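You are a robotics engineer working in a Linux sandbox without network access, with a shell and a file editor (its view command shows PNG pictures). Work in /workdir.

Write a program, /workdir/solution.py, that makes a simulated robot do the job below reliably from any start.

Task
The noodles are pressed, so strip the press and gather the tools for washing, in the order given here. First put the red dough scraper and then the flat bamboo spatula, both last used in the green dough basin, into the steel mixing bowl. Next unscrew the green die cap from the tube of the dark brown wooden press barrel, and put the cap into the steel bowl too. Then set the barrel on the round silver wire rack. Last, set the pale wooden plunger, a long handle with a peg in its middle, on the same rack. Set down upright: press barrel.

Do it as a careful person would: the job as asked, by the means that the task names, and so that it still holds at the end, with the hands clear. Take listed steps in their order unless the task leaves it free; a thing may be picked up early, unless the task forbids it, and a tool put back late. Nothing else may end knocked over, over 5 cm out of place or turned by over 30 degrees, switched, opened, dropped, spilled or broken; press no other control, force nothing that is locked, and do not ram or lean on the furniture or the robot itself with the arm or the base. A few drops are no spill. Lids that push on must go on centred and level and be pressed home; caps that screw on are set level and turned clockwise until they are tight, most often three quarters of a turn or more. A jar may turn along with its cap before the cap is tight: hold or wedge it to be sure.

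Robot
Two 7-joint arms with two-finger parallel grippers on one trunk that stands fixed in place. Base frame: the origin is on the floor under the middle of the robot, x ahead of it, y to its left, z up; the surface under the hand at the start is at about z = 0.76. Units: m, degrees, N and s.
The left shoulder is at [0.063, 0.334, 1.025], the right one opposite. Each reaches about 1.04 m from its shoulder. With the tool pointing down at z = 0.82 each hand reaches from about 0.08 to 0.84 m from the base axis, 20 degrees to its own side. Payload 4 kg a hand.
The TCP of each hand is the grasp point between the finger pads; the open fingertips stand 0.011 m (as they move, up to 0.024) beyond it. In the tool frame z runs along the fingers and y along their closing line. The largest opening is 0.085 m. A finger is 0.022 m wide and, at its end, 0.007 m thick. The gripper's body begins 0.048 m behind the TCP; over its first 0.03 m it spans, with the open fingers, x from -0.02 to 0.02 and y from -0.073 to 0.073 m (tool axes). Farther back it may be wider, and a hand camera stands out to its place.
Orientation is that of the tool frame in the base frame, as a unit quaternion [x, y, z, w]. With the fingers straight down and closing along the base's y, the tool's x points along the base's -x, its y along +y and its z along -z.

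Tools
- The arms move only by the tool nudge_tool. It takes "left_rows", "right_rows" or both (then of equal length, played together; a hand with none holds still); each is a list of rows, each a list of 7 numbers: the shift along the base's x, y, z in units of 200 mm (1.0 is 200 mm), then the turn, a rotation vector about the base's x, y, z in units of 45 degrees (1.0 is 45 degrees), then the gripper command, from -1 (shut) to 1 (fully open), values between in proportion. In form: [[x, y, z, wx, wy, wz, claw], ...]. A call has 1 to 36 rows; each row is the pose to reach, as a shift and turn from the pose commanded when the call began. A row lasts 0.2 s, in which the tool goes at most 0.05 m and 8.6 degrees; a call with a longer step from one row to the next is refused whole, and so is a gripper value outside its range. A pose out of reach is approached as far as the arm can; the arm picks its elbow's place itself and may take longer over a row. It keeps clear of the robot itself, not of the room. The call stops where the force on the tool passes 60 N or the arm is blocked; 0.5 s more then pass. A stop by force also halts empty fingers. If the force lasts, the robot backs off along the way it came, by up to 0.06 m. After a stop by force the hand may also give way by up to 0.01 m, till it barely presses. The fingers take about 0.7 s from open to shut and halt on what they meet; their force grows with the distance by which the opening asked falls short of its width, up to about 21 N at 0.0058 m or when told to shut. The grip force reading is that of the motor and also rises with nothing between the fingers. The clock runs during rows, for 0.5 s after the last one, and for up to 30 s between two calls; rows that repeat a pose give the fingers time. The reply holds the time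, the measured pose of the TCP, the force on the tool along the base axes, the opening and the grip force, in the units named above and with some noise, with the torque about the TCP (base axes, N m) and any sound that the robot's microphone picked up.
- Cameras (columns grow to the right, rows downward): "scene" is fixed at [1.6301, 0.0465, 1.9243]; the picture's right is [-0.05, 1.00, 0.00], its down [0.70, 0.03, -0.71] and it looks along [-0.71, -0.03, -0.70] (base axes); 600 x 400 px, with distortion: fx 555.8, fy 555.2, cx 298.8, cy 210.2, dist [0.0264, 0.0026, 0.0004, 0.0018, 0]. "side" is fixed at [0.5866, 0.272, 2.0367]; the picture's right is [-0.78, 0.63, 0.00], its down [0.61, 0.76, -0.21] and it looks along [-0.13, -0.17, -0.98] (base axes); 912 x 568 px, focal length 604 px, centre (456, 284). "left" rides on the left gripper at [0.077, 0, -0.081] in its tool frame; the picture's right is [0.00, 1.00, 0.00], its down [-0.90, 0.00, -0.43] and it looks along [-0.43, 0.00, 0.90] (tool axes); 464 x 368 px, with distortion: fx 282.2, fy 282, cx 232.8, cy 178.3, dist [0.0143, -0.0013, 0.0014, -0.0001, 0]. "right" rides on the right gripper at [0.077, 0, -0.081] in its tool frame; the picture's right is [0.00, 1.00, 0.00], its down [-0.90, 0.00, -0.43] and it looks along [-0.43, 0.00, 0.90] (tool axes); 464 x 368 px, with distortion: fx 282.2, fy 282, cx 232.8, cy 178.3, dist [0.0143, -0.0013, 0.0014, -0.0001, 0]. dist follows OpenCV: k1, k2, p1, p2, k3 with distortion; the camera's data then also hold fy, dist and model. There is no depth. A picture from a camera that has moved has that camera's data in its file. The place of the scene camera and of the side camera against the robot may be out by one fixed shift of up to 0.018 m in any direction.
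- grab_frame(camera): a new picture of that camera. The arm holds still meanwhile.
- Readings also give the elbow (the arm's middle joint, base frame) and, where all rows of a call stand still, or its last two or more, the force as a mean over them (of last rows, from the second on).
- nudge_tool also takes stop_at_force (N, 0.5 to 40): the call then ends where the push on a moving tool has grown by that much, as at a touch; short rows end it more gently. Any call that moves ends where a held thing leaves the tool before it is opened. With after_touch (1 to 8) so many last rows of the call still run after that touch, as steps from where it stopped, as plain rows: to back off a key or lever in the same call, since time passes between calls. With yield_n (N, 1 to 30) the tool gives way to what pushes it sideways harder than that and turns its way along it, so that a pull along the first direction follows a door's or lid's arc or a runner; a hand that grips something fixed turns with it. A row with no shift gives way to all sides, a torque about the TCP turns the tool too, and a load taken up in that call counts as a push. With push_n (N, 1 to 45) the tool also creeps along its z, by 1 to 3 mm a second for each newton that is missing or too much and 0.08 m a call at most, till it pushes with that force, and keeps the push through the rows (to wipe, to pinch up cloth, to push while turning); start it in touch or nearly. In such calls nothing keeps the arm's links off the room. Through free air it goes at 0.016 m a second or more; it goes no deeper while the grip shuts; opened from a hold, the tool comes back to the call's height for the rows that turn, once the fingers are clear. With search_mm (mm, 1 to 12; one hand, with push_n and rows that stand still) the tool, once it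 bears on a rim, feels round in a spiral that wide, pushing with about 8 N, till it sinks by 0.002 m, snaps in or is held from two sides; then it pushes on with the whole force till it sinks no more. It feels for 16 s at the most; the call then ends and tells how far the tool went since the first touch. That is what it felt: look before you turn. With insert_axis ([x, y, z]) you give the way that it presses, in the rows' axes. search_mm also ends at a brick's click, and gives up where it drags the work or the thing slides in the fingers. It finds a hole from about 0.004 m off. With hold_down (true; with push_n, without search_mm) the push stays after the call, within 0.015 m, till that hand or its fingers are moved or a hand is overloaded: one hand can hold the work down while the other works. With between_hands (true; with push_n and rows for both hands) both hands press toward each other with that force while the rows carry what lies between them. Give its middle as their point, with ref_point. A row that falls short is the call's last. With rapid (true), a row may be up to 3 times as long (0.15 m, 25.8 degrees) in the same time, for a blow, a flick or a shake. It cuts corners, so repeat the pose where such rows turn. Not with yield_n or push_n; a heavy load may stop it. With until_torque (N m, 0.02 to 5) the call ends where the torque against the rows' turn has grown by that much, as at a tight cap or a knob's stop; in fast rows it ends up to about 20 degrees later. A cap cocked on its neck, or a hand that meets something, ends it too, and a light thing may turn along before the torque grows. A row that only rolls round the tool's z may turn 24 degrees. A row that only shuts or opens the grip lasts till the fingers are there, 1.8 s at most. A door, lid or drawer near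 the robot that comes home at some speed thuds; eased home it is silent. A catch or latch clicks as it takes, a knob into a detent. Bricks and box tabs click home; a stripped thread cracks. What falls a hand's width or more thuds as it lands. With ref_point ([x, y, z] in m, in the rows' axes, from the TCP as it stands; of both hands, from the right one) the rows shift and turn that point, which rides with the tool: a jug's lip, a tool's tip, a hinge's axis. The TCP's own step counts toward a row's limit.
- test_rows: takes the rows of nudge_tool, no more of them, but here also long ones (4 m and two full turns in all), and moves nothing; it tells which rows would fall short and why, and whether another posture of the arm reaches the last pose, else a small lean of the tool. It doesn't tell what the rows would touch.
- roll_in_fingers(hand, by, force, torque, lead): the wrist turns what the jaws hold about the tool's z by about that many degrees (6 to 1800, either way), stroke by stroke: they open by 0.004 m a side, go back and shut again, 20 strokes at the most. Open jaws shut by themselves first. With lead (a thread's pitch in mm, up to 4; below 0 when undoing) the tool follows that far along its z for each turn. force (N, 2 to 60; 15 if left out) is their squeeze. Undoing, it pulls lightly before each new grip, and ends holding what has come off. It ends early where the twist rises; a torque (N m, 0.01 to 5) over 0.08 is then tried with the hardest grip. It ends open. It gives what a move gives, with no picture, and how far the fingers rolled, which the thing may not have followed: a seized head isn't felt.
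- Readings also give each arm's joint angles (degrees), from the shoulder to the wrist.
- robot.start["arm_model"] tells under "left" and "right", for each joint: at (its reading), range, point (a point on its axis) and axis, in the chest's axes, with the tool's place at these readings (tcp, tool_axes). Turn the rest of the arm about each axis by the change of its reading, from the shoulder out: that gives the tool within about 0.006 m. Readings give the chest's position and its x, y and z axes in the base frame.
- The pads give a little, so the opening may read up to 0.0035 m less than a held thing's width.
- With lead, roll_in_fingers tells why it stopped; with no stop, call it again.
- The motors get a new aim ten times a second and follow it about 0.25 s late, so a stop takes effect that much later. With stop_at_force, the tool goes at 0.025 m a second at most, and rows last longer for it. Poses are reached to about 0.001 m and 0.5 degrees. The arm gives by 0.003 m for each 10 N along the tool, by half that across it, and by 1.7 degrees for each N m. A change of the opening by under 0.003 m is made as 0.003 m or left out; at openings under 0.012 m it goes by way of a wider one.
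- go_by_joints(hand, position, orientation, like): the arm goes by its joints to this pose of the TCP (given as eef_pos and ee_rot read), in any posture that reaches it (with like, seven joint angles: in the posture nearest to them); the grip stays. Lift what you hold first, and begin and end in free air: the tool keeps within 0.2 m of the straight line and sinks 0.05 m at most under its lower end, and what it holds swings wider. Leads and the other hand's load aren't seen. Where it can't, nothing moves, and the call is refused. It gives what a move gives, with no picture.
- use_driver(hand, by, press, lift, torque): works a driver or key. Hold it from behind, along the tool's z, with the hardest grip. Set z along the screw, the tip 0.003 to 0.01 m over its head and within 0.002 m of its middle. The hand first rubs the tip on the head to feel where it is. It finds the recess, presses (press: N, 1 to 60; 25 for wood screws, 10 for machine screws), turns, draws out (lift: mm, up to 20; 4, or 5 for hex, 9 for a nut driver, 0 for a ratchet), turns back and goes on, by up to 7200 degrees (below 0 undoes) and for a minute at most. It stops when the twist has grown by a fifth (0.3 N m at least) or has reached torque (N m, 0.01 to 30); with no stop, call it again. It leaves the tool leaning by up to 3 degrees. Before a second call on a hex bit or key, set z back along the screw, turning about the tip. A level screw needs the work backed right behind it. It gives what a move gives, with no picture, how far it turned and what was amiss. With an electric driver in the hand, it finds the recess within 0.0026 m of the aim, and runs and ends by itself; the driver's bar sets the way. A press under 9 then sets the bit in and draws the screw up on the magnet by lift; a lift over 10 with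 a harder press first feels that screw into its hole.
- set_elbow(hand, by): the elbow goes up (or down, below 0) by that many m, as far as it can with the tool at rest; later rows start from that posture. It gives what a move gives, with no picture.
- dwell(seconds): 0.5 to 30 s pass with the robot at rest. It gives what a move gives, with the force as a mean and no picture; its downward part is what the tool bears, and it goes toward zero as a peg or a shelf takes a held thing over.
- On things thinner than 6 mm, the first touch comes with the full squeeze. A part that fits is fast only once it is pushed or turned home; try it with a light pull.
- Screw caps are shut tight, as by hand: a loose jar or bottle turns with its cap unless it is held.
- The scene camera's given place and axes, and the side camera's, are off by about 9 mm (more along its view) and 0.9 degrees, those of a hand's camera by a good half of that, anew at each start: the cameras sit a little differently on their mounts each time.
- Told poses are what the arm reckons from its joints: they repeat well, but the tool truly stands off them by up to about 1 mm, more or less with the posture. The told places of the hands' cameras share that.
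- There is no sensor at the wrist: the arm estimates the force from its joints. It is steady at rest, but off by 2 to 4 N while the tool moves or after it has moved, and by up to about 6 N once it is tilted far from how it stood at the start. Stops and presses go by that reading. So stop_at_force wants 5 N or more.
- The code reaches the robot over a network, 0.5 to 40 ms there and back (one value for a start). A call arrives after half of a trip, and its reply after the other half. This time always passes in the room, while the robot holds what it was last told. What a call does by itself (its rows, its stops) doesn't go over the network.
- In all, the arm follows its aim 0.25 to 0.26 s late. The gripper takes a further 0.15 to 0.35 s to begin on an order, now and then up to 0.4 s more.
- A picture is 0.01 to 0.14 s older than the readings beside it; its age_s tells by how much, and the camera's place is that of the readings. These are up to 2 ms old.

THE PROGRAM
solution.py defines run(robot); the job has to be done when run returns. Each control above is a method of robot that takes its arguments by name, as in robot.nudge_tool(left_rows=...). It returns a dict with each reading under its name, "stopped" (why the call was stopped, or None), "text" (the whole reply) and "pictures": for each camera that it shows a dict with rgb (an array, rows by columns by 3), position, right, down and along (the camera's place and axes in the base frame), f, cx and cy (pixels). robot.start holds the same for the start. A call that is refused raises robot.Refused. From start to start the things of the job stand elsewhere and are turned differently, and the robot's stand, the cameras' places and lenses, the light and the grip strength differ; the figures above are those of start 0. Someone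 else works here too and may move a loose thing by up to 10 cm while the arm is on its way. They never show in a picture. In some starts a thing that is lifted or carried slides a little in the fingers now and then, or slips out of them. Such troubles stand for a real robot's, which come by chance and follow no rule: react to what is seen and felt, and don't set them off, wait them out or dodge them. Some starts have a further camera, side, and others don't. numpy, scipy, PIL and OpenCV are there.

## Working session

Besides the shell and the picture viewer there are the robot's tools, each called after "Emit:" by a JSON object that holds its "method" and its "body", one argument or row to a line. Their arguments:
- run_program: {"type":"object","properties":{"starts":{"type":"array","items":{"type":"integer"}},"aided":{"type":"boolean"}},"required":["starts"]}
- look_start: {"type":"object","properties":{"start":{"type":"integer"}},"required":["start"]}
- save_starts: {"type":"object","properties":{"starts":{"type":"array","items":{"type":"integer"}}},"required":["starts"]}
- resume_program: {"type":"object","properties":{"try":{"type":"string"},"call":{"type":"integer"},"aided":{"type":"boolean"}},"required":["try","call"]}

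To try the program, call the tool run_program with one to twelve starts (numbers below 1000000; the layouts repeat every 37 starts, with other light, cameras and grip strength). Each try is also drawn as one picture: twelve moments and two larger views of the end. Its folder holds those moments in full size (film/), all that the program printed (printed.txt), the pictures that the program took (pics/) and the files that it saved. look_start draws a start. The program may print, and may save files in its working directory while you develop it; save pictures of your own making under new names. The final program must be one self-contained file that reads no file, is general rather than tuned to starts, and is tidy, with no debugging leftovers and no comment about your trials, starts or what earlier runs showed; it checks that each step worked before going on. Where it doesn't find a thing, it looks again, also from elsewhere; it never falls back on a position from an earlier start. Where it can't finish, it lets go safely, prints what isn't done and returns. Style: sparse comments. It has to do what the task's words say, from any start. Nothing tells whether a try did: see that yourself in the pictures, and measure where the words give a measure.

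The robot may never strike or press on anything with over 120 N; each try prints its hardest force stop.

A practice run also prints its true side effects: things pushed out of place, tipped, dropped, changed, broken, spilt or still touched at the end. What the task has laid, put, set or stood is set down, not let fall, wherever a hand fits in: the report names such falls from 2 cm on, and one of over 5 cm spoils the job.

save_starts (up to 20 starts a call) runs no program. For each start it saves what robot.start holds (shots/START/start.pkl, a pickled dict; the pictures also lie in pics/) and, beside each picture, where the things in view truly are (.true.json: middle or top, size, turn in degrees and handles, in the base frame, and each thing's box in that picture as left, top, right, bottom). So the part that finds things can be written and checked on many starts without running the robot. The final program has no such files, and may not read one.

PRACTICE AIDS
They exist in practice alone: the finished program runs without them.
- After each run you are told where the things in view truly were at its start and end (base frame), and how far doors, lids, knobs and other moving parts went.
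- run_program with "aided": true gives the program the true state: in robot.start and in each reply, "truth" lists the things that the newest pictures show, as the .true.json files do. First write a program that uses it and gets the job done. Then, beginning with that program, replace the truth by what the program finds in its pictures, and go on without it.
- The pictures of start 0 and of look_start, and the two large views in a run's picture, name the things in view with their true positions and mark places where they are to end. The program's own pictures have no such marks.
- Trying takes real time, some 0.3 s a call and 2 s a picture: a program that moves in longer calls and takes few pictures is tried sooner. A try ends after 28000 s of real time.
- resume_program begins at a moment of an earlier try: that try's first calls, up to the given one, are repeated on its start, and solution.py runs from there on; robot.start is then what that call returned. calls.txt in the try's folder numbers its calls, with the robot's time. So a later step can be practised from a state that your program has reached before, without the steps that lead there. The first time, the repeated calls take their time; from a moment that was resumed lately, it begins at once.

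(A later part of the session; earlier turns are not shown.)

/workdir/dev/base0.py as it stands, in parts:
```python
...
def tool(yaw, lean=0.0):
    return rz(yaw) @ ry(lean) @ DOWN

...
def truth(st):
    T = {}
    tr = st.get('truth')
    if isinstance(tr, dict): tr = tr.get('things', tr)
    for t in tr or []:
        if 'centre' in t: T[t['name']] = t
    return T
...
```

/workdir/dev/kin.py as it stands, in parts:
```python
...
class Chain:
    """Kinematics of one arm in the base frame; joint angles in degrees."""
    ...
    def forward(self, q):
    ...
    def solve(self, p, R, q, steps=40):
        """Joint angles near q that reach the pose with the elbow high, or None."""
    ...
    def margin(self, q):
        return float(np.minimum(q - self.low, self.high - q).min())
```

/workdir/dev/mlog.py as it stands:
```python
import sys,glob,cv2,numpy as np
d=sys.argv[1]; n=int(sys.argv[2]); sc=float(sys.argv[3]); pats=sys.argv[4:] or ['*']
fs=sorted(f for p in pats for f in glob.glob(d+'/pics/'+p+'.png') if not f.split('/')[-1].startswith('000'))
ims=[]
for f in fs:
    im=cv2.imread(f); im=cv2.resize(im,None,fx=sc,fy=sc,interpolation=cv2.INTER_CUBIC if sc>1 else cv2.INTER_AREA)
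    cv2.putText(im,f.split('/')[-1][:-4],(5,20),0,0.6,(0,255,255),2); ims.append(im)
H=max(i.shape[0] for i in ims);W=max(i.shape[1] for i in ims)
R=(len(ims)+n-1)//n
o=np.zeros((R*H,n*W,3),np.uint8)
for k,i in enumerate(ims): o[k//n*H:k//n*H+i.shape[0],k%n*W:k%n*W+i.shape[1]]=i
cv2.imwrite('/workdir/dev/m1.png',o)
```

View /workdir/dev/m1.png

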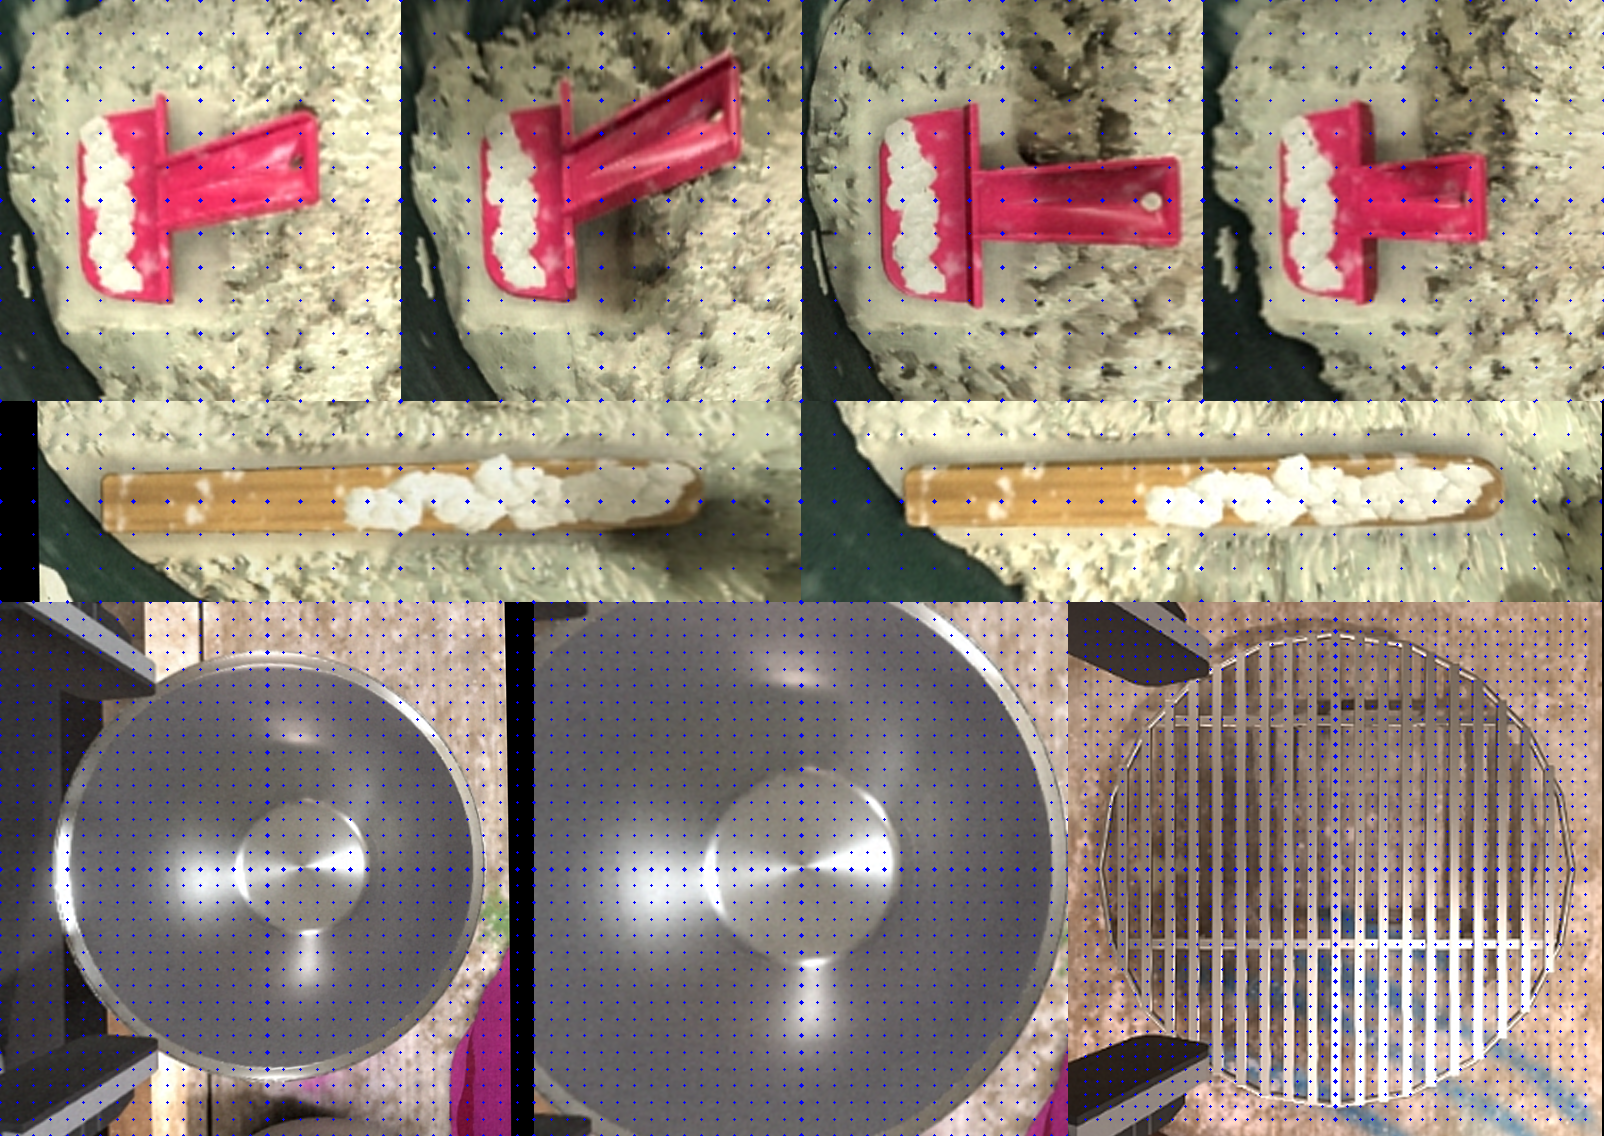

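View /workdir/dev/m2.png

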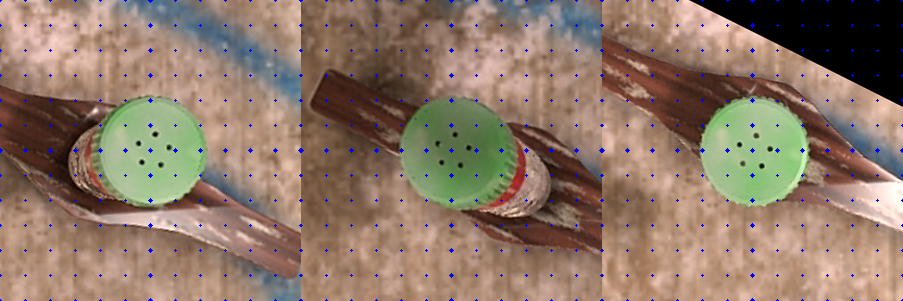

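```bash
cd /workdir
cat > dev/hand0.py <<'E'
def tip(width):
    s = width / 0.114 - 0.1045
    return 0.011 + 0.057 * (math.sqrt(1 - s * s) - 0.766)
def unit(yaw): return np.array([math.cos(math.radians(yaw)), math.sin(math.radians(yaw)), 0.0])
def bearing(v): return math.degrees(math.atan2(v[1], v[0]))
UP = np.array([0, 0, 1.0])
class Hand:
    def __init__(s, job, name):
        s.job, s.name, s.robot = job, name, job.robot
        s.chain = Chain(s.robot.start, name); s.claw = 1.0
        s.sign = 1 if name == 'right' else -1
    def read(s, k): return np.array(s.job.state[f'{s.name}_{k}'])
    @property
    def p(s): return s.read('eef_pos')
    @property
    def R(s): return Rot.from_quat(s.read('ee_rot')).as_matrix()
    def azimuth(s, p): return bearing(p - s.chain.points[1])
    def split(s, p, R):
        axis = np.cross(-UP, R[:, 2]); n = np.linalg.norm(axis)
        swing = axis / max(n, 1e-9) * math.atan2(n, -R[2, 2])
        flat = Rot.from_rotvec(-swing).as_matrix() @ R
        az = s.azimuth(p - 0.3 * R[:, 2])
        return swing, az + (bearing(-flat[:, 0]) - az) % 360
    def posture(s, p, R):
        az = s.azimuth(p - 0.3 * R[:, 2])
        q = [s.sign * az, 35, 0, 85, 0, 60, s.sign * (s.split(p, R)[1] - az - 180)]
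        return s.chain.solve(p, R, q)
    def show(s, tag=''):
        st = s.job.state; h = s.name
        print(tag, 't', st['t'], h[0], st[h + '_eef_pos'], 'F', st[h + '_force'], 'T', st[h + '_torque'], 'w', st[h + '_gripper_width'], 'g', st[h + '_grip_force'], 'q', np.round(st[h + '_joint angles']).astype(int).tolist(), st['stopped'] or '', [l for l in st['text'].split('\n') if not l.startswith(('left', 'right', 'chest', 't:'))])
    def jump(s, p, R):
        p = np.array(p, float); q = s.posture(p, R)
        s.job.state = s.robot.go_by_joints(hand=s.name, position=p.tolist(), orientation=Rot.from_matrix(R).as_quat().tolist(), like=None if q is None else q.tolist())
    def move(s, p=None, R=None, step=0.035, **kw):
        p0, R0 = s.p, s.R
        p = p0 if p is None else np.array(p, float); R = R0 if R is None else R
        (s0, y0), (s1, y1) = s.split(p0, R0), s.split(p, R)
        n = max(1, math.ceil(max(np.linalg.norm(p - p0) / step, (abs(y1 - y0) + np.degrees(np.linalg.norm(s1 - s0))) / 8)))
        path = [(p0 + (p - p0) * t, Rot.from_rotvec(s0 + (s1 - s0) * t).as_matrix() @ tool(y0 + (y1 - y0) * t)) for t in np.arange(1, n + 1) / n]
        for i in range(0, n, 36):
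            p0, R0 = (s.p, s.R) if i == 0 else path[i - 1]
            rows = [[*((a - p0) / 0.2).tolist(), *(Rot.from_matrix(b @ R0.T).as_rotvec(degrees=True) / 45).tolist(), s.claw] for a, b in path[i:i + 20]]
            break
        for i in range(0, n, 20):
            p0, R0 = (s.p, s.R) if i == 0 else path[i - 1]
            rows = [[*((a - p0) / 0.2).tolist(), *(Rot.from_matrix(b @ R0.T).as_rotvec(degrees=True) / 45).tolist(), s.claw] for a, b in path[i:i + 20]]
            s.job.state = s.robot.nudge_tool(**{s.name + '_rows': rows}, **kw)
            if s.job.state['stopped']: break
    def grip(s, width):
        s.claw = float(np.clip(width / 0.0425 - 1, -1, 1))
        s.job.state = s.robot.nudge_tool(**{s.name + '_rows': [[0, 0, 0, 0, 0, 0, s.claw]]})
class Job:
    def __init__(s, robot):
        s.robot, s.state = robot, robot.start
        s.left, s.right = Hand(s, 'left'), Hand(s, 'right'); s.T = truth(robot.start); s.log = []
    def snap(s, cam, tag=''):
        st = s.robot.grab_frame(camera=cam); s.T.update(truth(st))
        s.log.append((tag, cam, st)); pickle.dump(s.log, open('log.pkl', 'wb'))
    def at(s, name):
        t = s.T[name]; print('  truth', name, t['centre'], t.get('yaw'), t.get('tilt')); return np.array(t['centre']), t.get('yaw')
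E
cat > dev/e3.py <<'E'
def run(robot):
    j = Job(robot); L, Rr = j.left, j.right
    L.jump([0.4, 0.45, 1.15], tool(180, 20)); j.snap('left')
    Rr.jump([0.5, -0.35, 1.15], tool(180, 20)); j.snap('right')
    bowl, _ = j.at('steel mixing bowl')
    # scraper
    c, yaw = j.at('dough scraper')
    g = c + 0.008 * unit(yaw); R = tool(yaw)
    L.move([g[0], g[1], 0.96], R); L.grip(0.045); j.snap('left'); L.show('above')
    L.move([g[0], g[1], 0.89], R)
    L.move([g[0], g[1], 0.849 + 0.024], R, step=0.004, stop_at_force=6); L.show('down')
    L.grip(0); L.show('shut'); j.snap('left'); j.at('dough scraper')
    L.move([g[0], g[1], 0.98], R); L.show('lift'); j.snap('left'); j.at('dough scraper')
    q = bowl + [-0.018, 0, 0] + 0.008 * unit(90)
    L.move([q[0], q[1], 0.98], tool(90)); L.show('over bowl'); j.snap('left')
    L.move([q[0], q[1], 0.82], tool(90)); L.show('in bowl')
    L.move([q[0], q[1], 0.785], tool(90), step=0.004, stop_at_force=5); L.show('touch'); j.snap('left'); j.at('dough scraper')
    L.grip(0.04); L.show('open'); L.move([q[0], q[1], 0.98]); j.snap('left'); j.at('dough scraper')
    # spatula
    c, yaw = j.at('bamboo spatula')
    R = tool(yaw); g = c
    L.move([g[0], g[1], 0.98], R); j.snap('left')
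    L.move([g[0], g[1], 0.895], R); L.show('near')
    L.move([g[0], g[1], 0.865], R, step=0.004, stop_at_force=5); L.show('down')
    L.move(L.p + [0, 0, 0.002]); L.show('eased')
    L.grip(0); L.show('shut'); j.snap('left'); j.at('bamboo spatula')
    L.move([g[0], g[1], 0.98], R); L.show('lift'); j.snap('left'); j.at('bamboo spatula')
    q = bowl + [-0.02, 0, 0]
    L.move([q[0], q[1], 0.98], tool(90)); L.show('over bowl'); j.snap('left')
    L.move([q[0], q[1], 0.87], tool(90)); L.show('in bowl')
    L.move([q[0], q[1], 0.80], tool(90), step=0.004, stop_at_force=5); L.show('touch'); j.snap('left'); j.at('bamboo spatula')
    L.grip(0.04); L.show('open'); L.move([q[0], q[1], 1.0]); j.snap('left'); j.at('bamboo spatula'); j.at('dough scraper')
    # hold the barrel
    c, yaw = j.at('noodle press barrel')
    d = yaw if unit(yaw)[0] < 0 else yaw + 180
    R = tool(d + 180, -25); g = c + 0.11 * unit(d); g[2] = 0.767
    g = g - R[:, 2] * 0.024
    L.grip(0.06); L.jump(g + [0, 0, 0.2], R); L.show('jump')
    L.move(g + [0, 0, 0.04], R); j.snap('left'); L.move(g, R, step=0.005, stop_at_force=8); L.show('down'); L.grip(0); L.show('shut'); j.at('noodle press barrel')
    R = tool(d + 180 + 180)
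    Rr.move([c[0], c[1], 1.0], tool(180)); Rr.show('above'); Rr.grip(0.06); j.snap('right'); c, yaw = j.at('noodle press barrel')
    Rr.move([c[0], c[1], 0.9], tool(180)); Rr.show('near')
    Rr.move([c[0], c[1], 0.845 + 0.022], tool(180), step=0.005, stop_at_force=8); Rr.show('down'); j.snap('right'); j.snap('scene')
    j.state = robot.roll_in_fingers(hand='right', by=-720, force=40, torque=1.5, lead=-3); Rr.show('rolled'); print(j.state['text']); L.show()
    j.snap('right'); j.at('die cap'); j.at('noodle press barrel')
E
cat dev/base0.py dev/kin.py dev/hand0.py dev/e3.py > solution.py
```

```text
(no output)
```

Emit:
{"method": "run_program", "body": {
  "starts": [0],
  "aided": true
}}

```text
start 0: the program ran to its end; ended at 100 s after 53 calls; force stops 0; side effects: press barrel is still touched; press barrel/cap is still touched; picture: runs/005_start0/film.png
truly, at the start (base frame, m): dough scraper middle [0.48, 0.538, 0.86], turned -142.0 degrees; steel mixing bowl middle [0.39, 0.15, 0.822], turned -90.0 degrees; bamboo spatula middle [0.307, 0.461, 0.855], turned 99.0 degrees; noodle press barrel middle [0.487, -0.154, 0.807], turned -154.0 degrees; die cap middle [0.487, -0.154, 0.851], turned -154.0 degrees; steaming rack top [0.55, -0.45, 0.81], turned -90.0 degrees; noodle press plunger middle [0.935, -0.013, 0.817], turned -118.0 degrees; steaming rack middle [0.55, -0.45, 0.786], turned -90.0 degrees
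truly, at the end (base frame, m): dough scraper middle [0.372, 0.155, 0.773], turned 90.0 degrees; steel mixing bowl middle [0.39, 0.15, 0.822], turned -90.0 degrees; bamboo spatula middle [0.372, 0.152, 0.806], turned 90.0 degrees; noodle press barrel middle [0.487, -0.154, 0.807], turned -154.0 degrees; die cap middle [0.486, -0.154, 0.86], turned -105.0 degrees; steaming rack top [0.55, -0.45, 0.81], turned -90.0 degrees; noodle press plunger middle [0.935, -0.013, 0.817], turned -118.0 degrees; steaming rack middle [0.55, -0.45, 0.786], turned -90.0 degrees
patula [0.372, 0.152, 0.806] 90.0 11
  truth dough scraper [0.372, 0.155, 0.773] 90.0 32
  truth noodle press barrel [0.487, -0.154, 0.807] -154.0 0
jump t 59.1 l [0.3797, -0.2068, 0.9885] F [-1.4, -1.8, -0.4] T [0.2, -0.17, 0.07] w 0.0607 g 0.1 q [72, 48, 3, 48, 23, 87, 82]  []
down t 63.0 l [0.3783, -0.2068, 0.7885] F [-0.4, -0.4, 1.4] T [-0.04, -0.05, 0.0] w 0.0607 g 0.1 q [73, 59, 4, 63, 24, 63, 72]  []
shut t 64.5 l [0.3782, -0.2067, 0.7887] F [-0.3, -0.1, 1.7] T [0.03, -0.01, 0.0] w 0.0288 g 20.6 q [73, 59, 4, 63, 24, 63, 72]  []
  truth noodle press barrel [0.487, -0.154, 0.807] -154.0 0
above t 66.6 r [0.4867, -0.154, 0.9999] F [-0.8, -0.3, 0.8] T [0.08, -0.14, 0.0] w 0.0852 g 0.0 q [11, 24, -16, 86, 7, 71, -28]  []
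  truth noodle press barrel [0.487, -0.154, 0.807] -155.0 0
near t 69.1 r [0.4871, -0.154, 0.8995] F [-0.4, 0.2, 0.9] T [-0.06, -0.03, 0.1] w 0.0605 g 0.1 q [12, 30, -15, 96, 9, 55, -30]  []
down t 71.0 r [0.4874, -0.1541, 0.8674] F [0.5, 0.7, 1.9] T [-0.1, 0.19, 0.02] w 0.06 g 0.1 q [13, 33, -14, 98, 10, 50, -31]  []
rolled t 99.5 r [0.4869, -0.1542, 0.8771] F [-0.8, -0.8, 0.2] T [0.11, -0.12, 0.07] w 0.0437 g 21.1 q [-15, 51, -68, 96, 50, 68, 165] it has come off its thread and is still held ['fingers rolled: -410.0', 'strokes: 3', 'stopped: it has come off its thread and is still held']
t: 99.5
left_eef_pos: [0.3782, -0.2068, 0.7887]
left_ee_rot: [-0.221, 0.952, 0.048, 0.207]
left_force: [0.4, -0.6, -2.3]
left_torque: [0.11, -0.04, 0.03]
left_gripper_width: 0.0288
left_grip_force: 20.3
left_joint angles: [72.9, 59.3, 4.2, 63.3, 23.5, 62.6, 71.4]
left_elbow: [0.1719, -0.0137, 1.2391]
right_eef_pos: [0.4869, -0.1542, 0.8771]
right_ee_rot: [-0.422, 0.907, 0.001, 0.0]
right_force: [-0.8, -0.8, 0.2]
right_torque: [0.11, -0.12, 0.07]
right_gripper_width: 0.0437
right_grip_force: 21.1
right_joint angles: [-15.4, 50.6, -67.6, 96.5, 49.9, 68.5, 164.8]
right_elbow: [0.3668, -0.424, 1.297]
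chest position: [-0.0001, 0.0, 1.0248]
chest axes: [[1.0, 0.0, 0.0], [0.0, 1.0, 0.0], [0.0, 0.0, 1.0]]
fingers rolled: -410.0
strokes: 3
stopped: it has come off its thread and is still held
 t 99.5 l [0.3782, -0.2068, 0.7887] F [0.4, -0.6, -2.3] T [0.11, -0.04, 0.03] w 0.0288 g 20.3 q [73, 59, 4, 63, 24, 63, 71] it has come off its thread and is still held ['fingers rolled: -410.0', 'strokes: 3', 'stopped: it has come off its thread and is still held']
  truth die cap [0.486, -0.154, 0.86] -105.0 0
  truth noodle press barrel [0.487, -0.154, 0.807] -154.0 0
```

```bash
cd /workdir; cut -c1-170 runs/005_start0/printed.txt | head -28;  python3 dev/mlog.py runs/005_start0 5 0.75
```

```text
  truth steel mixing bowl [0.39, 0.15, 0.822] -90.0 0
  truth dough scraper [0.48, 0.538, 0.86] -142.0 0
above t 18.1 l [0.4729, 0.5327, 0.9599] F [-1.8, 0.8, -0.7] T [-0.15, -0.1, 0.1] w 0.0451 g 0.0 q [-22, 25, 6, 91, -3, 64, -9]  []
down t 20.6 l [0.4736, 0.5329, 0.8725] F [-1.9, -0.6, 0.0] T [0.12, -0.13, 0.14] w 0.0451 g 0.1 q [-23, 31, 6, 99, -4, 50, -8]  []
shut t 21.9 l [0.4732, 0.5332, 0.8729] F [-3.0, 1.2, 1.0] T [0.2, -0.03, -0.03] w 0.0216 g 20.8 q [-23, 31, 6, 99, -4, 50, -8]  []
  truth dough scraper [0.479, 0.538, 0.859] -142.0 0
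lift t 23.3 l [0.4739, 0.5332, 0.9798] F [-0.4, 0.3, -0.2] T [-0.17, 0.09, 0.02] w 0.0216 g 20.3 q [-22, 24, 6, 89, -3, 67, -9]  []
  truth dough scraper [0.48, 0.538, 0.966] -142.0 1
over bowl t 27.2 l [0.3715, 0.1576, 0.9796] F [-1.8, -0.4, -1.2] T [0.11, -0.1, -0.14] w 0.0216 g 21.0 q [4, 13, -30, 107, 7, 62, 54]  []
in bowl t 28.8 l [0.3719, 0.1581, 0.8207] F [0.2, 2.0, 0.8] T [-0.23, 0.19, -0.02] w 0.0216 g 20.6 q [12, 30, -22, 120, 20, 34, 41]  []
touch t 31.4 l [0.3729, 0.1594, 0.7882] F [-2.6, -0.1, 0.2] T [0.03, -0.22, 0.12] w 0.0216 g 20.6 q [14, 34, -20, 122, 23, 28, 39] stopped in row 9 (left hand): the force
  truth dough scraper [0.372, 0.151, 0.778] 90.0 8
open t 32.5 l [0.3728, 0.1584, 0.7881] F [-1.0, -0.4, -0.2] T [0.04, 0.04, 0.12] w 0.0403 g 0.1 q [14, 34, -20, 122, 23, 28, 39]  []
  truth dough scraper [0.372, 0.155, 0.773] 90.0 32
  truth bamboo spatula [0.307, 0.461, 0.855] 99.0 7
near t 37.9 l [0.307, 0.4607, 0.895] F [-1.7, -0.8, -0.1] T [0.17, -0.05, 0.01] w 0.0403 g 0.1 q [-32, 10, -4, 128, 1, 42, 108]  []
down t 40.0 l [0.307, 0.4608, 0.8757] F [-3.6, -0.5, 0.6] T [0.04, -0.41, -0.02] w 0.0403 g 0.1 q [-32, 12, -4, 130, 1, 37, 108] stopped in row 7 (left hand): the force o
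eased t 40.7 l [0.3071, 0.4607, 0.8767] F [-3.8, -0.5, -1.6] T [0.1, -0.47, 0.03] w 0.0403 g 0.0 q [-32, 12, -4, 130, 1, 37, 108]  []
shut t 42.0 l [0.3073, 0.4608, 0.8768] F [-3.4, -0.6, -1.0] T [0.12, -0.5, 0.06] w 0.0209 g 20.4 q [-32, 12, -4, 130, 1, 37, 108]  []
  truth bamboo spatula [0.306, 0.462, 0.855] 99.0 7
lift t 43.1 l [0.3068, 0.4607, 0.9804] F [-0.6, 1.1, -1.5] T [-0.15, 0.0, 0.03] w 0.0209 g 20.4 q [-32, 1, -4, 119, 0, 60, 109]  []
  truth bamboo spatula [0.306, 0.461, 0.958] 99.0 7
over bowl t 46.5 l [0.3698, 0.1512, 0.9801] F [-1.6, 0.7, 0.2] T [-0.05, -0.17, -0.08] w 0.0209 g 20.5 q [5, 13, -30, 106, 8, 62, 52]  []
in bowl t 48.6 l [0.3701, 0.1489, 0.8699] F [-2.6, 0.6, -1.3] T [-0.03, -0.21, 0.01] w 0.0209 g 20.5 q [10, 24, -26, 117, 15, 43, 44]  []
touch t 51.5 l [0.3706, 0.1494, 0.8299] F [-1.0, 1.7, -0.8] T [-0.2, -0.05, 0.15] w 0.0209 g 20.7 q [13, 29, -23, 119, 19, 36, 41] stopped in row 12 (left hand): the forc
  truth bamboo spatula [0.37, 0.152, 0.808] 90.0 5
open t 52.7 l [0.3707, 0.1494, 0.83] F [-1.0, 1.8, -0.7] T [-0.21, -0.06, 0.13] w 0.0408 g 0.2 q [13, 29, -23, 119, 19, 36, 41]  []
  truth bamboo spatula [0.372, 0.152, 0.806] 90.0 11
```

View /workdir/dev/m1.png

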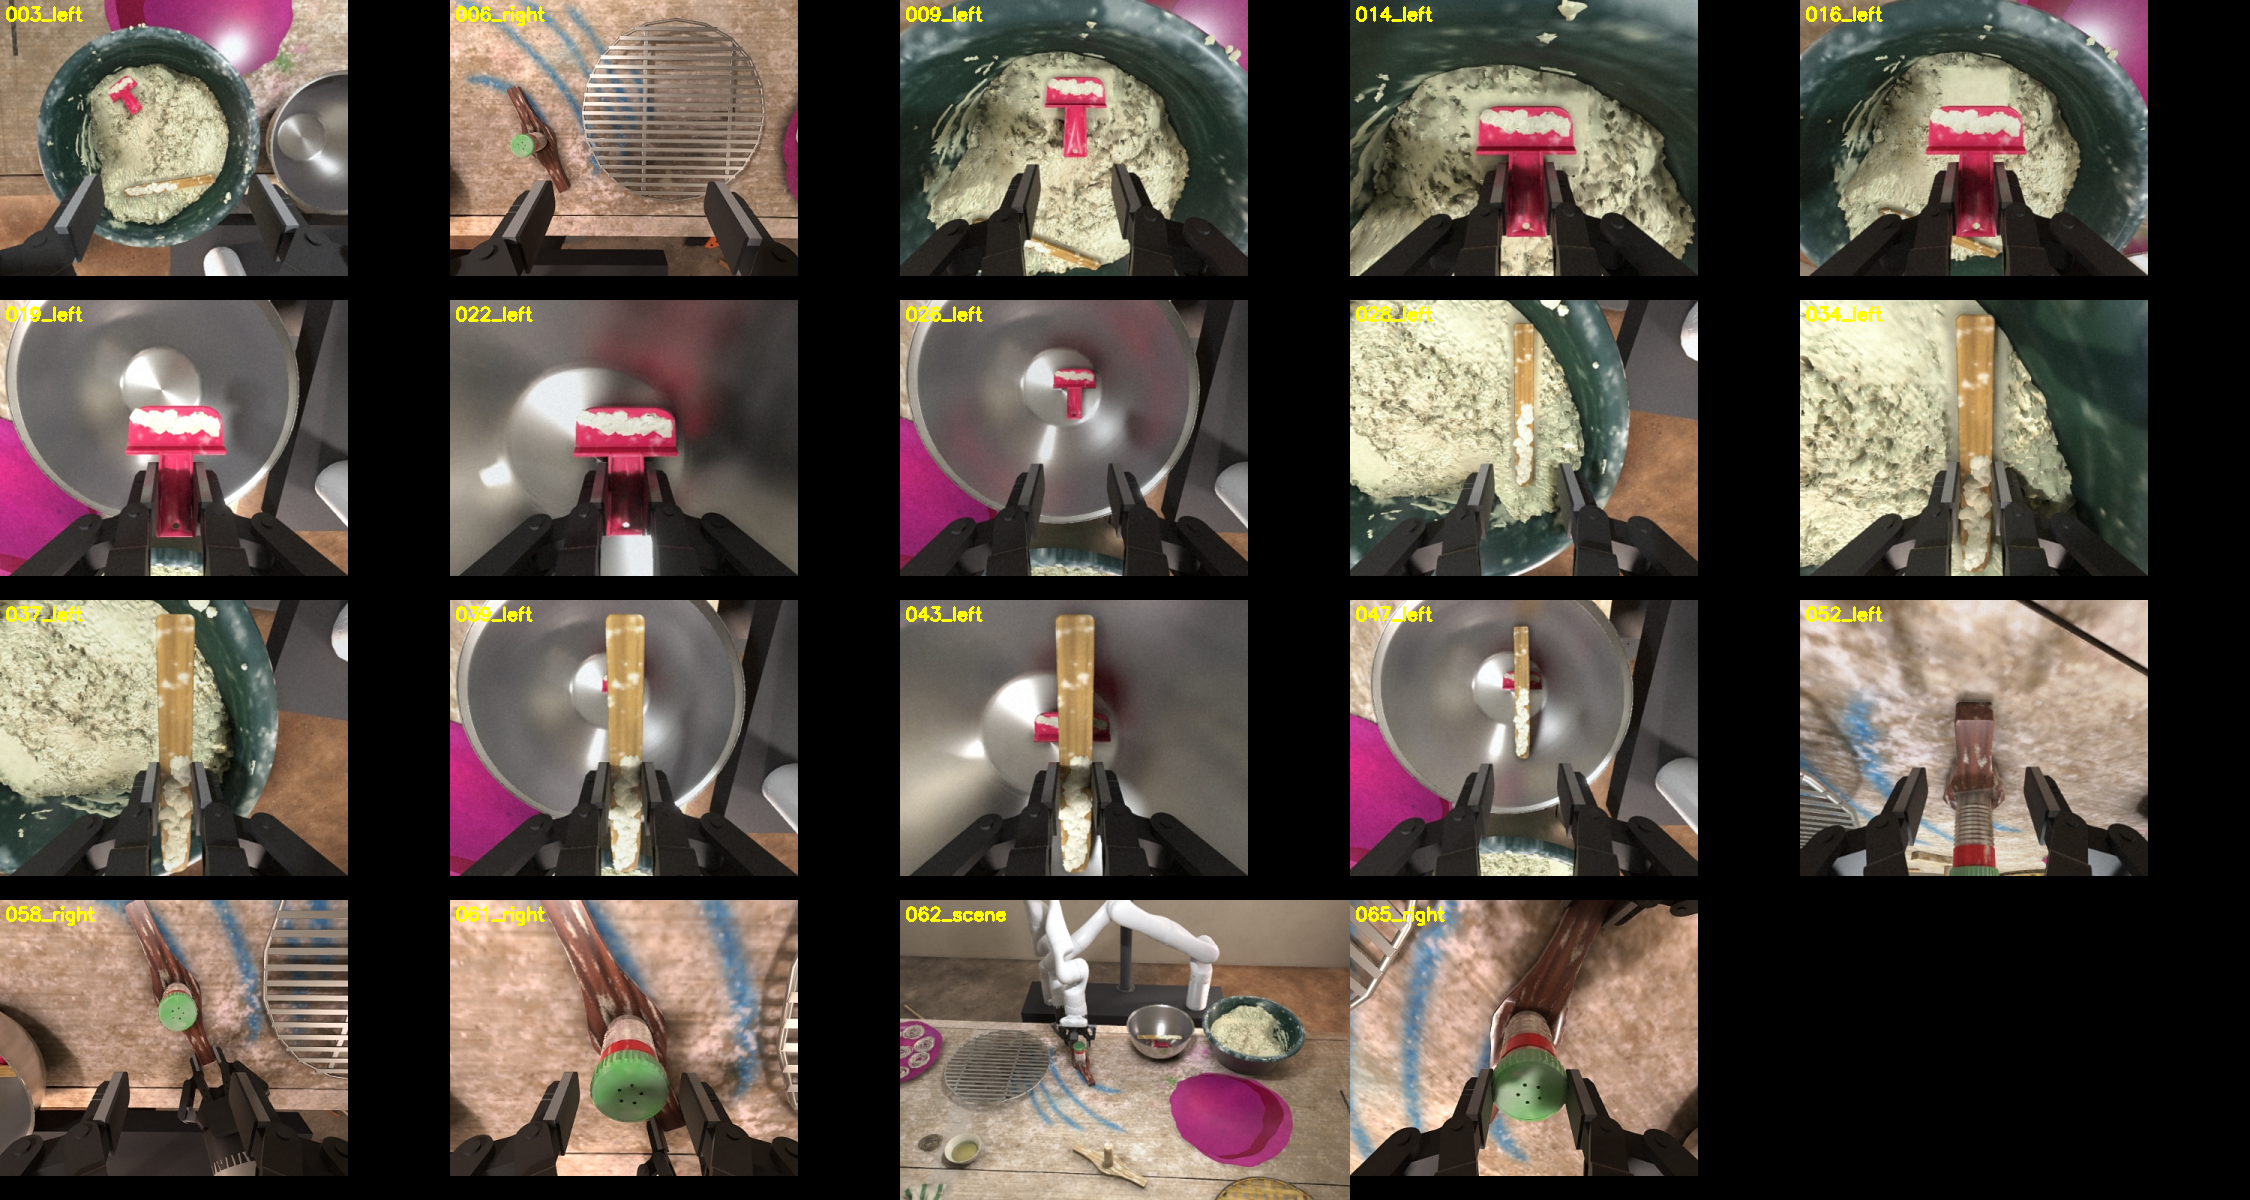

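```bash
cd /workdir
cat > dev/e4.py <<'E'
class Spy:
    def __init__(s, robot):
        s.r = robot; s.start = robot.start; s.Refused = robot.Refused; s.T = truth(robot.start); s.n = 0; s.job = None
    def __getattr__(s, k):
        def call(**kw):
            st = getattr(s.r, k)(**kw); s.n += 1
            hold = st if 'left_eef_pos' in st else s.job.state
            for n, t in truth(st).items():
                o = s.T.get(n)
                if o and (np.linalg.norm(np.array(o['centre']) - t['centre']) > 0.004 or abs((o.get('yaw', 0) - t.get('yaw', 0) + 180) % 360 - 180) > 4):
                    near = min(np.linalg.norm(np.array(hold[h + '_eef_pos']) - t['centre']) for h in ('left', 'right'))
                    if near > 0.07: print('  !! call', s.n, k, n, o['centre'], o.get('yaw'), '->', t['centre'], t.get('yaw'), t.get('tilt'), 'L', hold['left_eef_pos'], 'R', hold['right_eef_pos'])
                s.T[n] = t
            if s.job: s.job.T = s.T
            if st['stopped'] and 'force on' not in st['stopped']: print('  !! call', s.n, 'stopped', st['stopped'])
            for l in st['text'].split('\n'):
                if l.startswith(('sound', 'heard')): print('  !! call', s.n, l)
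            return st
        return call
def rel(j, H, name, tag):
    t = j.T[name]; print('  rel', tag, name[-8:], ((np.array(t['centre']) - H.p) @ H.R * 1000).round(), 'yaw', round((t['yaw'] - H.split(H.p, H.R)[1]) % 360), 'tilt', t['tilt'], 'w', H.read('gripper_width'), 'call', j.robot.n)
def held(H): return H.read('gripper_width') > 0.008
def cam_over(H, c, z, yaw, lean):
    R = tool(yaw, lean); along = R @ [-0.43, 0, 0.9]
    eye = np.array(c) - along * (z - c[2]) / -along[2]
    return eye - R @ [0.077, 0, -0.081], R
def hold_plan(j, c, d):
    L, Rr = j.left, j.right
    R = tool(d + 180, -25); g = c + 0.11 * unit(d); g[2] = 0.767; g = g - R[:, 2] * 0.024
    q = L.posture(g, R); q2 = L.posture(g + [0, 0, 0.15], R)
    if q is None or q2 is None or min(L.chain.margin(q), L.chain.margin(q2)) < 15: return None
    pts = np.array([g + R @ v for v in ([0.085, 0, -0.09], [0, 0.05, -0.06], [0, -0.05, -0.06], [0, 0, -0.12])])
    for name, r in (('steel mixing bowl', 0.13), ('steaming rack', 0.194)):
        o = np.array(j.T[name]['centre'])
        if np.linalg.norm((pts - o)[:, :2], axis=1).min() < r + 0.05: return None
    qr = Rr.posture(np.array([c[0], c[1], 0.867]), tool(180))
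    def line(ch, q):
        t, _, p, _ = ch.forward(q); k = np.array([p[1], p[3], p[5], t + (p[5] - t) * 0.6])
        return np.concatenate([np.linspace(a, b, 10) for a, b in zip(k, k[1:])])
    a, b = line(L.chain, q), line(Rr.chain, qr)
    if np.linalg.norm(a[:, None] - b, axis=2).min() < 0.17: return None
    return g, R
def run(robot):
    robot = Spy(robot); j = Job(robot); robot.job = j; L, Rr = j.left, j.right
    Rr.jump([0.45, -0.5, 1.2], tool(180, 25)); j.snap('right', 'survey')
    L.jump([0.5, 0.05, 1.17], tool(130, 15)); j.snap('left', 'cal')
    L.move([0.5, 0.0, 1.02], tool(130, 0)); j.snap('left', 'cal')
    L.move([0.5, 0.0, 1.02], tool(220, 15)); j.snap('left', 'cal')
    L.move([0.5, 0.05, 1.12], tool(30, 0)); j.snap('left', 'cal')
    L.move([0.45, 0.45, 1.2], tool(180, 25)); j.snap('left', 'survey')
    Rr.move([0.55, -0.15, 1.17], tool(200, 15)); j.snap('right', 'cal')
    Rr.move([0.55, -0.15, 1.02], tool(200, 0)); j.snap('right', 'cal')
    Rr.move([0.55, -0.15, 1.02], tool(110, 15)); j.snap('right', 'cal')
    Rr.move([0.52, -0.15, 1.12], tool(300, 0)); j.snap('right', 'cal')
    Rr.move([0.7, -0.15, 1.2], tool(190, 50)); j.snap('right', 'far')
    Rr.move([0.5, -0.45, 1.2], tool(180, 25)); j.snap('right', 'survey')
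    for name, dz, down in (('dough scraper', 0.013, 0.82), ('bamboo spatula', 0.012, 0.87)):
        for attempt in range(3):
            c, yaw = j.at(name)
            L.move([c[0], c[1], 1.02], tool(yaw + 90, 0)); L.grip(0.045); j.snap('left', name)
            L.move([c[0], c[1], 0.97], tool(yaw)); j.snap('left', name)
            c, yaw = j.at(name); g = c + (0.008 * unit(yaw) if name == 'dough scraper' else 0); R = tool(yaw)
            L.move([g[0], g[1], c[2] + 0.045], R); j.snap('left', name + ' near')
            L.move([g[0], g[1], c[2] + dz], R, step=0.004, stop_at_force=5)
            if j.state['stopped']: L.move(L.p + [0, 0, 0.002])
            L.grip(0); rel(j, L, name, 'shut')
            L.move([g[0], g[1], 0.98], R); rel(j, L, name, 'lift')
            if not held(L): continue
            bowl, _ = j.at('steel mixing bowl')
            L.move([bowl[0], bowl[1], 1.0], tool(90)); j.snap('left', 'bowl'); rel(j, L, name, 'over')
            if not held(L): continue
            bowl, _ = j.at('steel mixing bowl'); q = bowl + [-0.018, 0, 0]
            L.move([q[0], q[1], down], tool(90)); rel(j, L, name, 'in')
            L.move([q[0], q[1], 0.78], tool(90), step=0.004, stop_at_force=5); rel(j, L, name, 'touch')
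            L.grip(0.04); L.move([q[0], q[1], 1.02]); j.snap('left', 'placed'); j.at(name)
            break
    L.move([0.4, 0.35, 1.15], tool(130))
    name = 'noodle press barrel'
    c, yaw = j.at(name); Rr.move([c[0], c[1], 1.0], tool(180)); j.snap('right', name); c, yaw = j.at(name)
    opts = sorted(((abs(t) / 90 * 0.05 + math.hypot(dx, dy), dx, dy, t, e) for dx in (0, 0.05, 0.1, 0.15, -0.05) for dy in (0, 0.05, 0.1, -0.05) for t in range(-90, 91, 15) for e in (0, 180)))
    for cost, dx, dy, t, e in opts:
        if hold_plan(j, c + [dx, dy, 0], yaw + t + e): break
    print('relocate', dx, dy, t, e)
    Rr.grip(0.07)
    if cost > 0:
        Rr.move([c[0], c[1], 0.9], tool(180)); Rr.move([c[0], c[1], 0.862], step=0.008, stop_at_force=8); Rr.grip(0); rel(j, Rr, name, 'shut')
        Rr.move(Rr.p + [0, 0, 0.01]); Rr.move(Rr.p + [dx, dy, 0], tool(180 + t), step=0.02); rel(j, Rr, name, 'moved')
        Rr.move(Rr.p - [0, 0, 0.015], step=0.004, stop_at_force=6); Rr.grip(0.07); Rr.move(Rr.p + [0, 0, 0.13]); j.snap('right', name)
    c, y2 = j.at(name); d = y2 if unit(y2) @ unit(yaw + t + e) > 0 else y2 + 180
    R = tool(d + 180, -25); g = c + 0.11 * unit(d); g[2] = 0.767; g = g - R[:, 2] * 0.024
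    Rr.move([c[0] + 0.03, c[1] - 0.1, 1.1], tool(180))
    L.grip(0.06); L.jump(g + [0, 0, 0.2], R); L.show('jump'); j.snap('left', 'hold')
    L.move(g + [0, 0, 0.04], R); j.snap('left', 'hold'); L.move(g, R, step=0.005, stop_at_force=8); L.grip(0); L.show('shut')
    Rr.move([c[0], c[1], 0.97], tool(180)); j.snap('right', 'cap'); c, yaw = j.at(name); Rr.grip(0.06)
    Rr.move([c[0], c[1], 0.9], tool(180)); Rr.move([c[0], c[1], 0.867], tool(180), step=0.005, stop_at_force=8); Rr.show('down')
    j.state = robot.roll_in_fingers(hand='right', by=-900, force=40, torque=1.5, lead=-3); Rr.show('rolled'); Rr.claw = -1.0
    Rr.move(Rr.p + [0, 0, 0.1]); rel(j, Rr, 'die cap', 'lift'); j.snap('right', 'cap off')
    L.grip(0.06); L.move(L.p + [0, 0, 0.2]); L.jump([0.35, 0.5, 1.15], tool(180))
    bowl, _ = j.at('steel mixing bowl'); Rr.move([bowl[0], bowl[1], 1.0], tool(0 - 90)); Rr.show('over'); j.snap('right', 'bowl'); rel(j, Rr, 'die cap', 'over')
    bowl, _ = j.at('steel mixing bowl'); q = bowl + [0.03, 0, 0]
    Rr.move([q[0], q[1], 0.97], tool(180 + 90)); Rr.move([q[0], q[1], 0.85]); Rr.move([q[0], q[1], 0.775], step=0.004, stop_at_force=5); rel(j, Rr, 'die cap', 'touch'); Rr.show()
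    Rr.grip(0.054); Rr.move([q[0], q[1], 1.02]); j.snap('right', 'placed'); j.at('die cap')
    for name, side, gz, w in (('noodle press barrel', 1, 0.852, 0.07), ('noodle press plunger', -1, 0.868, 0.06)):
        Rr.grip(w)
        for attempt in range(3):
            c, yaw = j.at(name)
            if side < 0 and Rr.posture(np.array([c[0], c[1], 1.0]), tool(180)) is None:
                az = Rr.azimuth(c)
                Rr.move(np.array([c[0], c[1], 1.05]) - 0.15 * unit(az), tool(az + 180, 55)); j.snap('right', name); c, yaw = j.at(name); az = Rr.azimuth(c)
                for lean in range(20, 86, 5):
                    R = tool(az + 180, lean); g = np.array([c[0], c[1], 0.852]); q = Rr.posture(g, R)
                    if q is not None and q[3] > 35: break
                print('lean', lean)
                Rr.move(g - R[:, 2] * 0.1, R); Rr.show('pre'); j.snap('right', name + ' near'); c, yaw = j.at(name); g = np.array([c[0], c[1], 0.852])
                Rr.move(g, R, step=0.01, stop_at_force=8); Rr.show('at'); Rr.grip(0); rel(j, Rr, name, 'shut')
                Rr.move(Rr.p + [0, 0, 0.012]); sh = Rr.chain.points[1]; t = np.array([*(sh + 0.64 * unit(az))[:2], Rr.p[2]])
                Rr.move(t, R, step=0.02); Rr.show('drawn'); rel(j, Rr, name, 'drawn')
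                Rr.move(Rr.p - [0, 0, 0.02], step=0.004, stop_at_force=6); Rr.grip(w); Rr.move(Rr.p - R[:, 2] * 0.04 + [0, 0, 0.06]); Rr.move(Rr.p + [0, 0, 0.1]); Rr.show('away')
                c, yaw = j.at(name)
                Rr.jump([c[0], c[1], 1.02], tool(180))
            y = yaw if abs((yaw - 200 + 180) % 360 - 180) < 90 else yaw + 180
            Rr.move([c[0], c[1], 1.0], tool(y)); j.snap('right', name); c, yaw = j.at(name)
            y = yaw if abs((yaw - 200 + 180) % 360 - 180) < 90 else yaw + 180
            Rr.move([c[0], c[1], 0.91], tool(y)); j.snap('right', name + ' near'); Rr.move([c[0], c[1], gz], step=0.008, stop_at_force=8); Rr.grip(0); rel(j, Rr, name, 'shut')
            Rr.move(Rr.p + [0, 0, 0.075]); rel(j, Rr, name, 'lift')
            if not held(Rr): Rr.grip(w); Rr.move(Rr.p + [0, 0, 0.08]); continue
            rack, ry_ = j.at('steaming rack'); q = rack + [0, -0.06 * side, 0]
            Rr.move([q[0], q[1], Rr.p[2]], tool(180), step=0.025); j.snap('right', 'rack'); rel(j, Rr, name, 'over')
            if not held(Rr): Rr.grip(w); Rr.move(Rr.p + [0, 0, 0.08]); continue
            Rr.move([q[0], q[1], gz + 0.04], step=0.004, stop_at_force=6); rel(j, Rr, name, 'touch'); Rr.show()
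            Rr.grip(w); Rr.move(Rr.p + [0, 0, 0.15]); j.snap('right', 'placed'); j.at(name)
            break
E
cat dev/base0.py dev/kin.py dev/hand0.py dev/e4.py > solution.py
```

```text
(no output)
```

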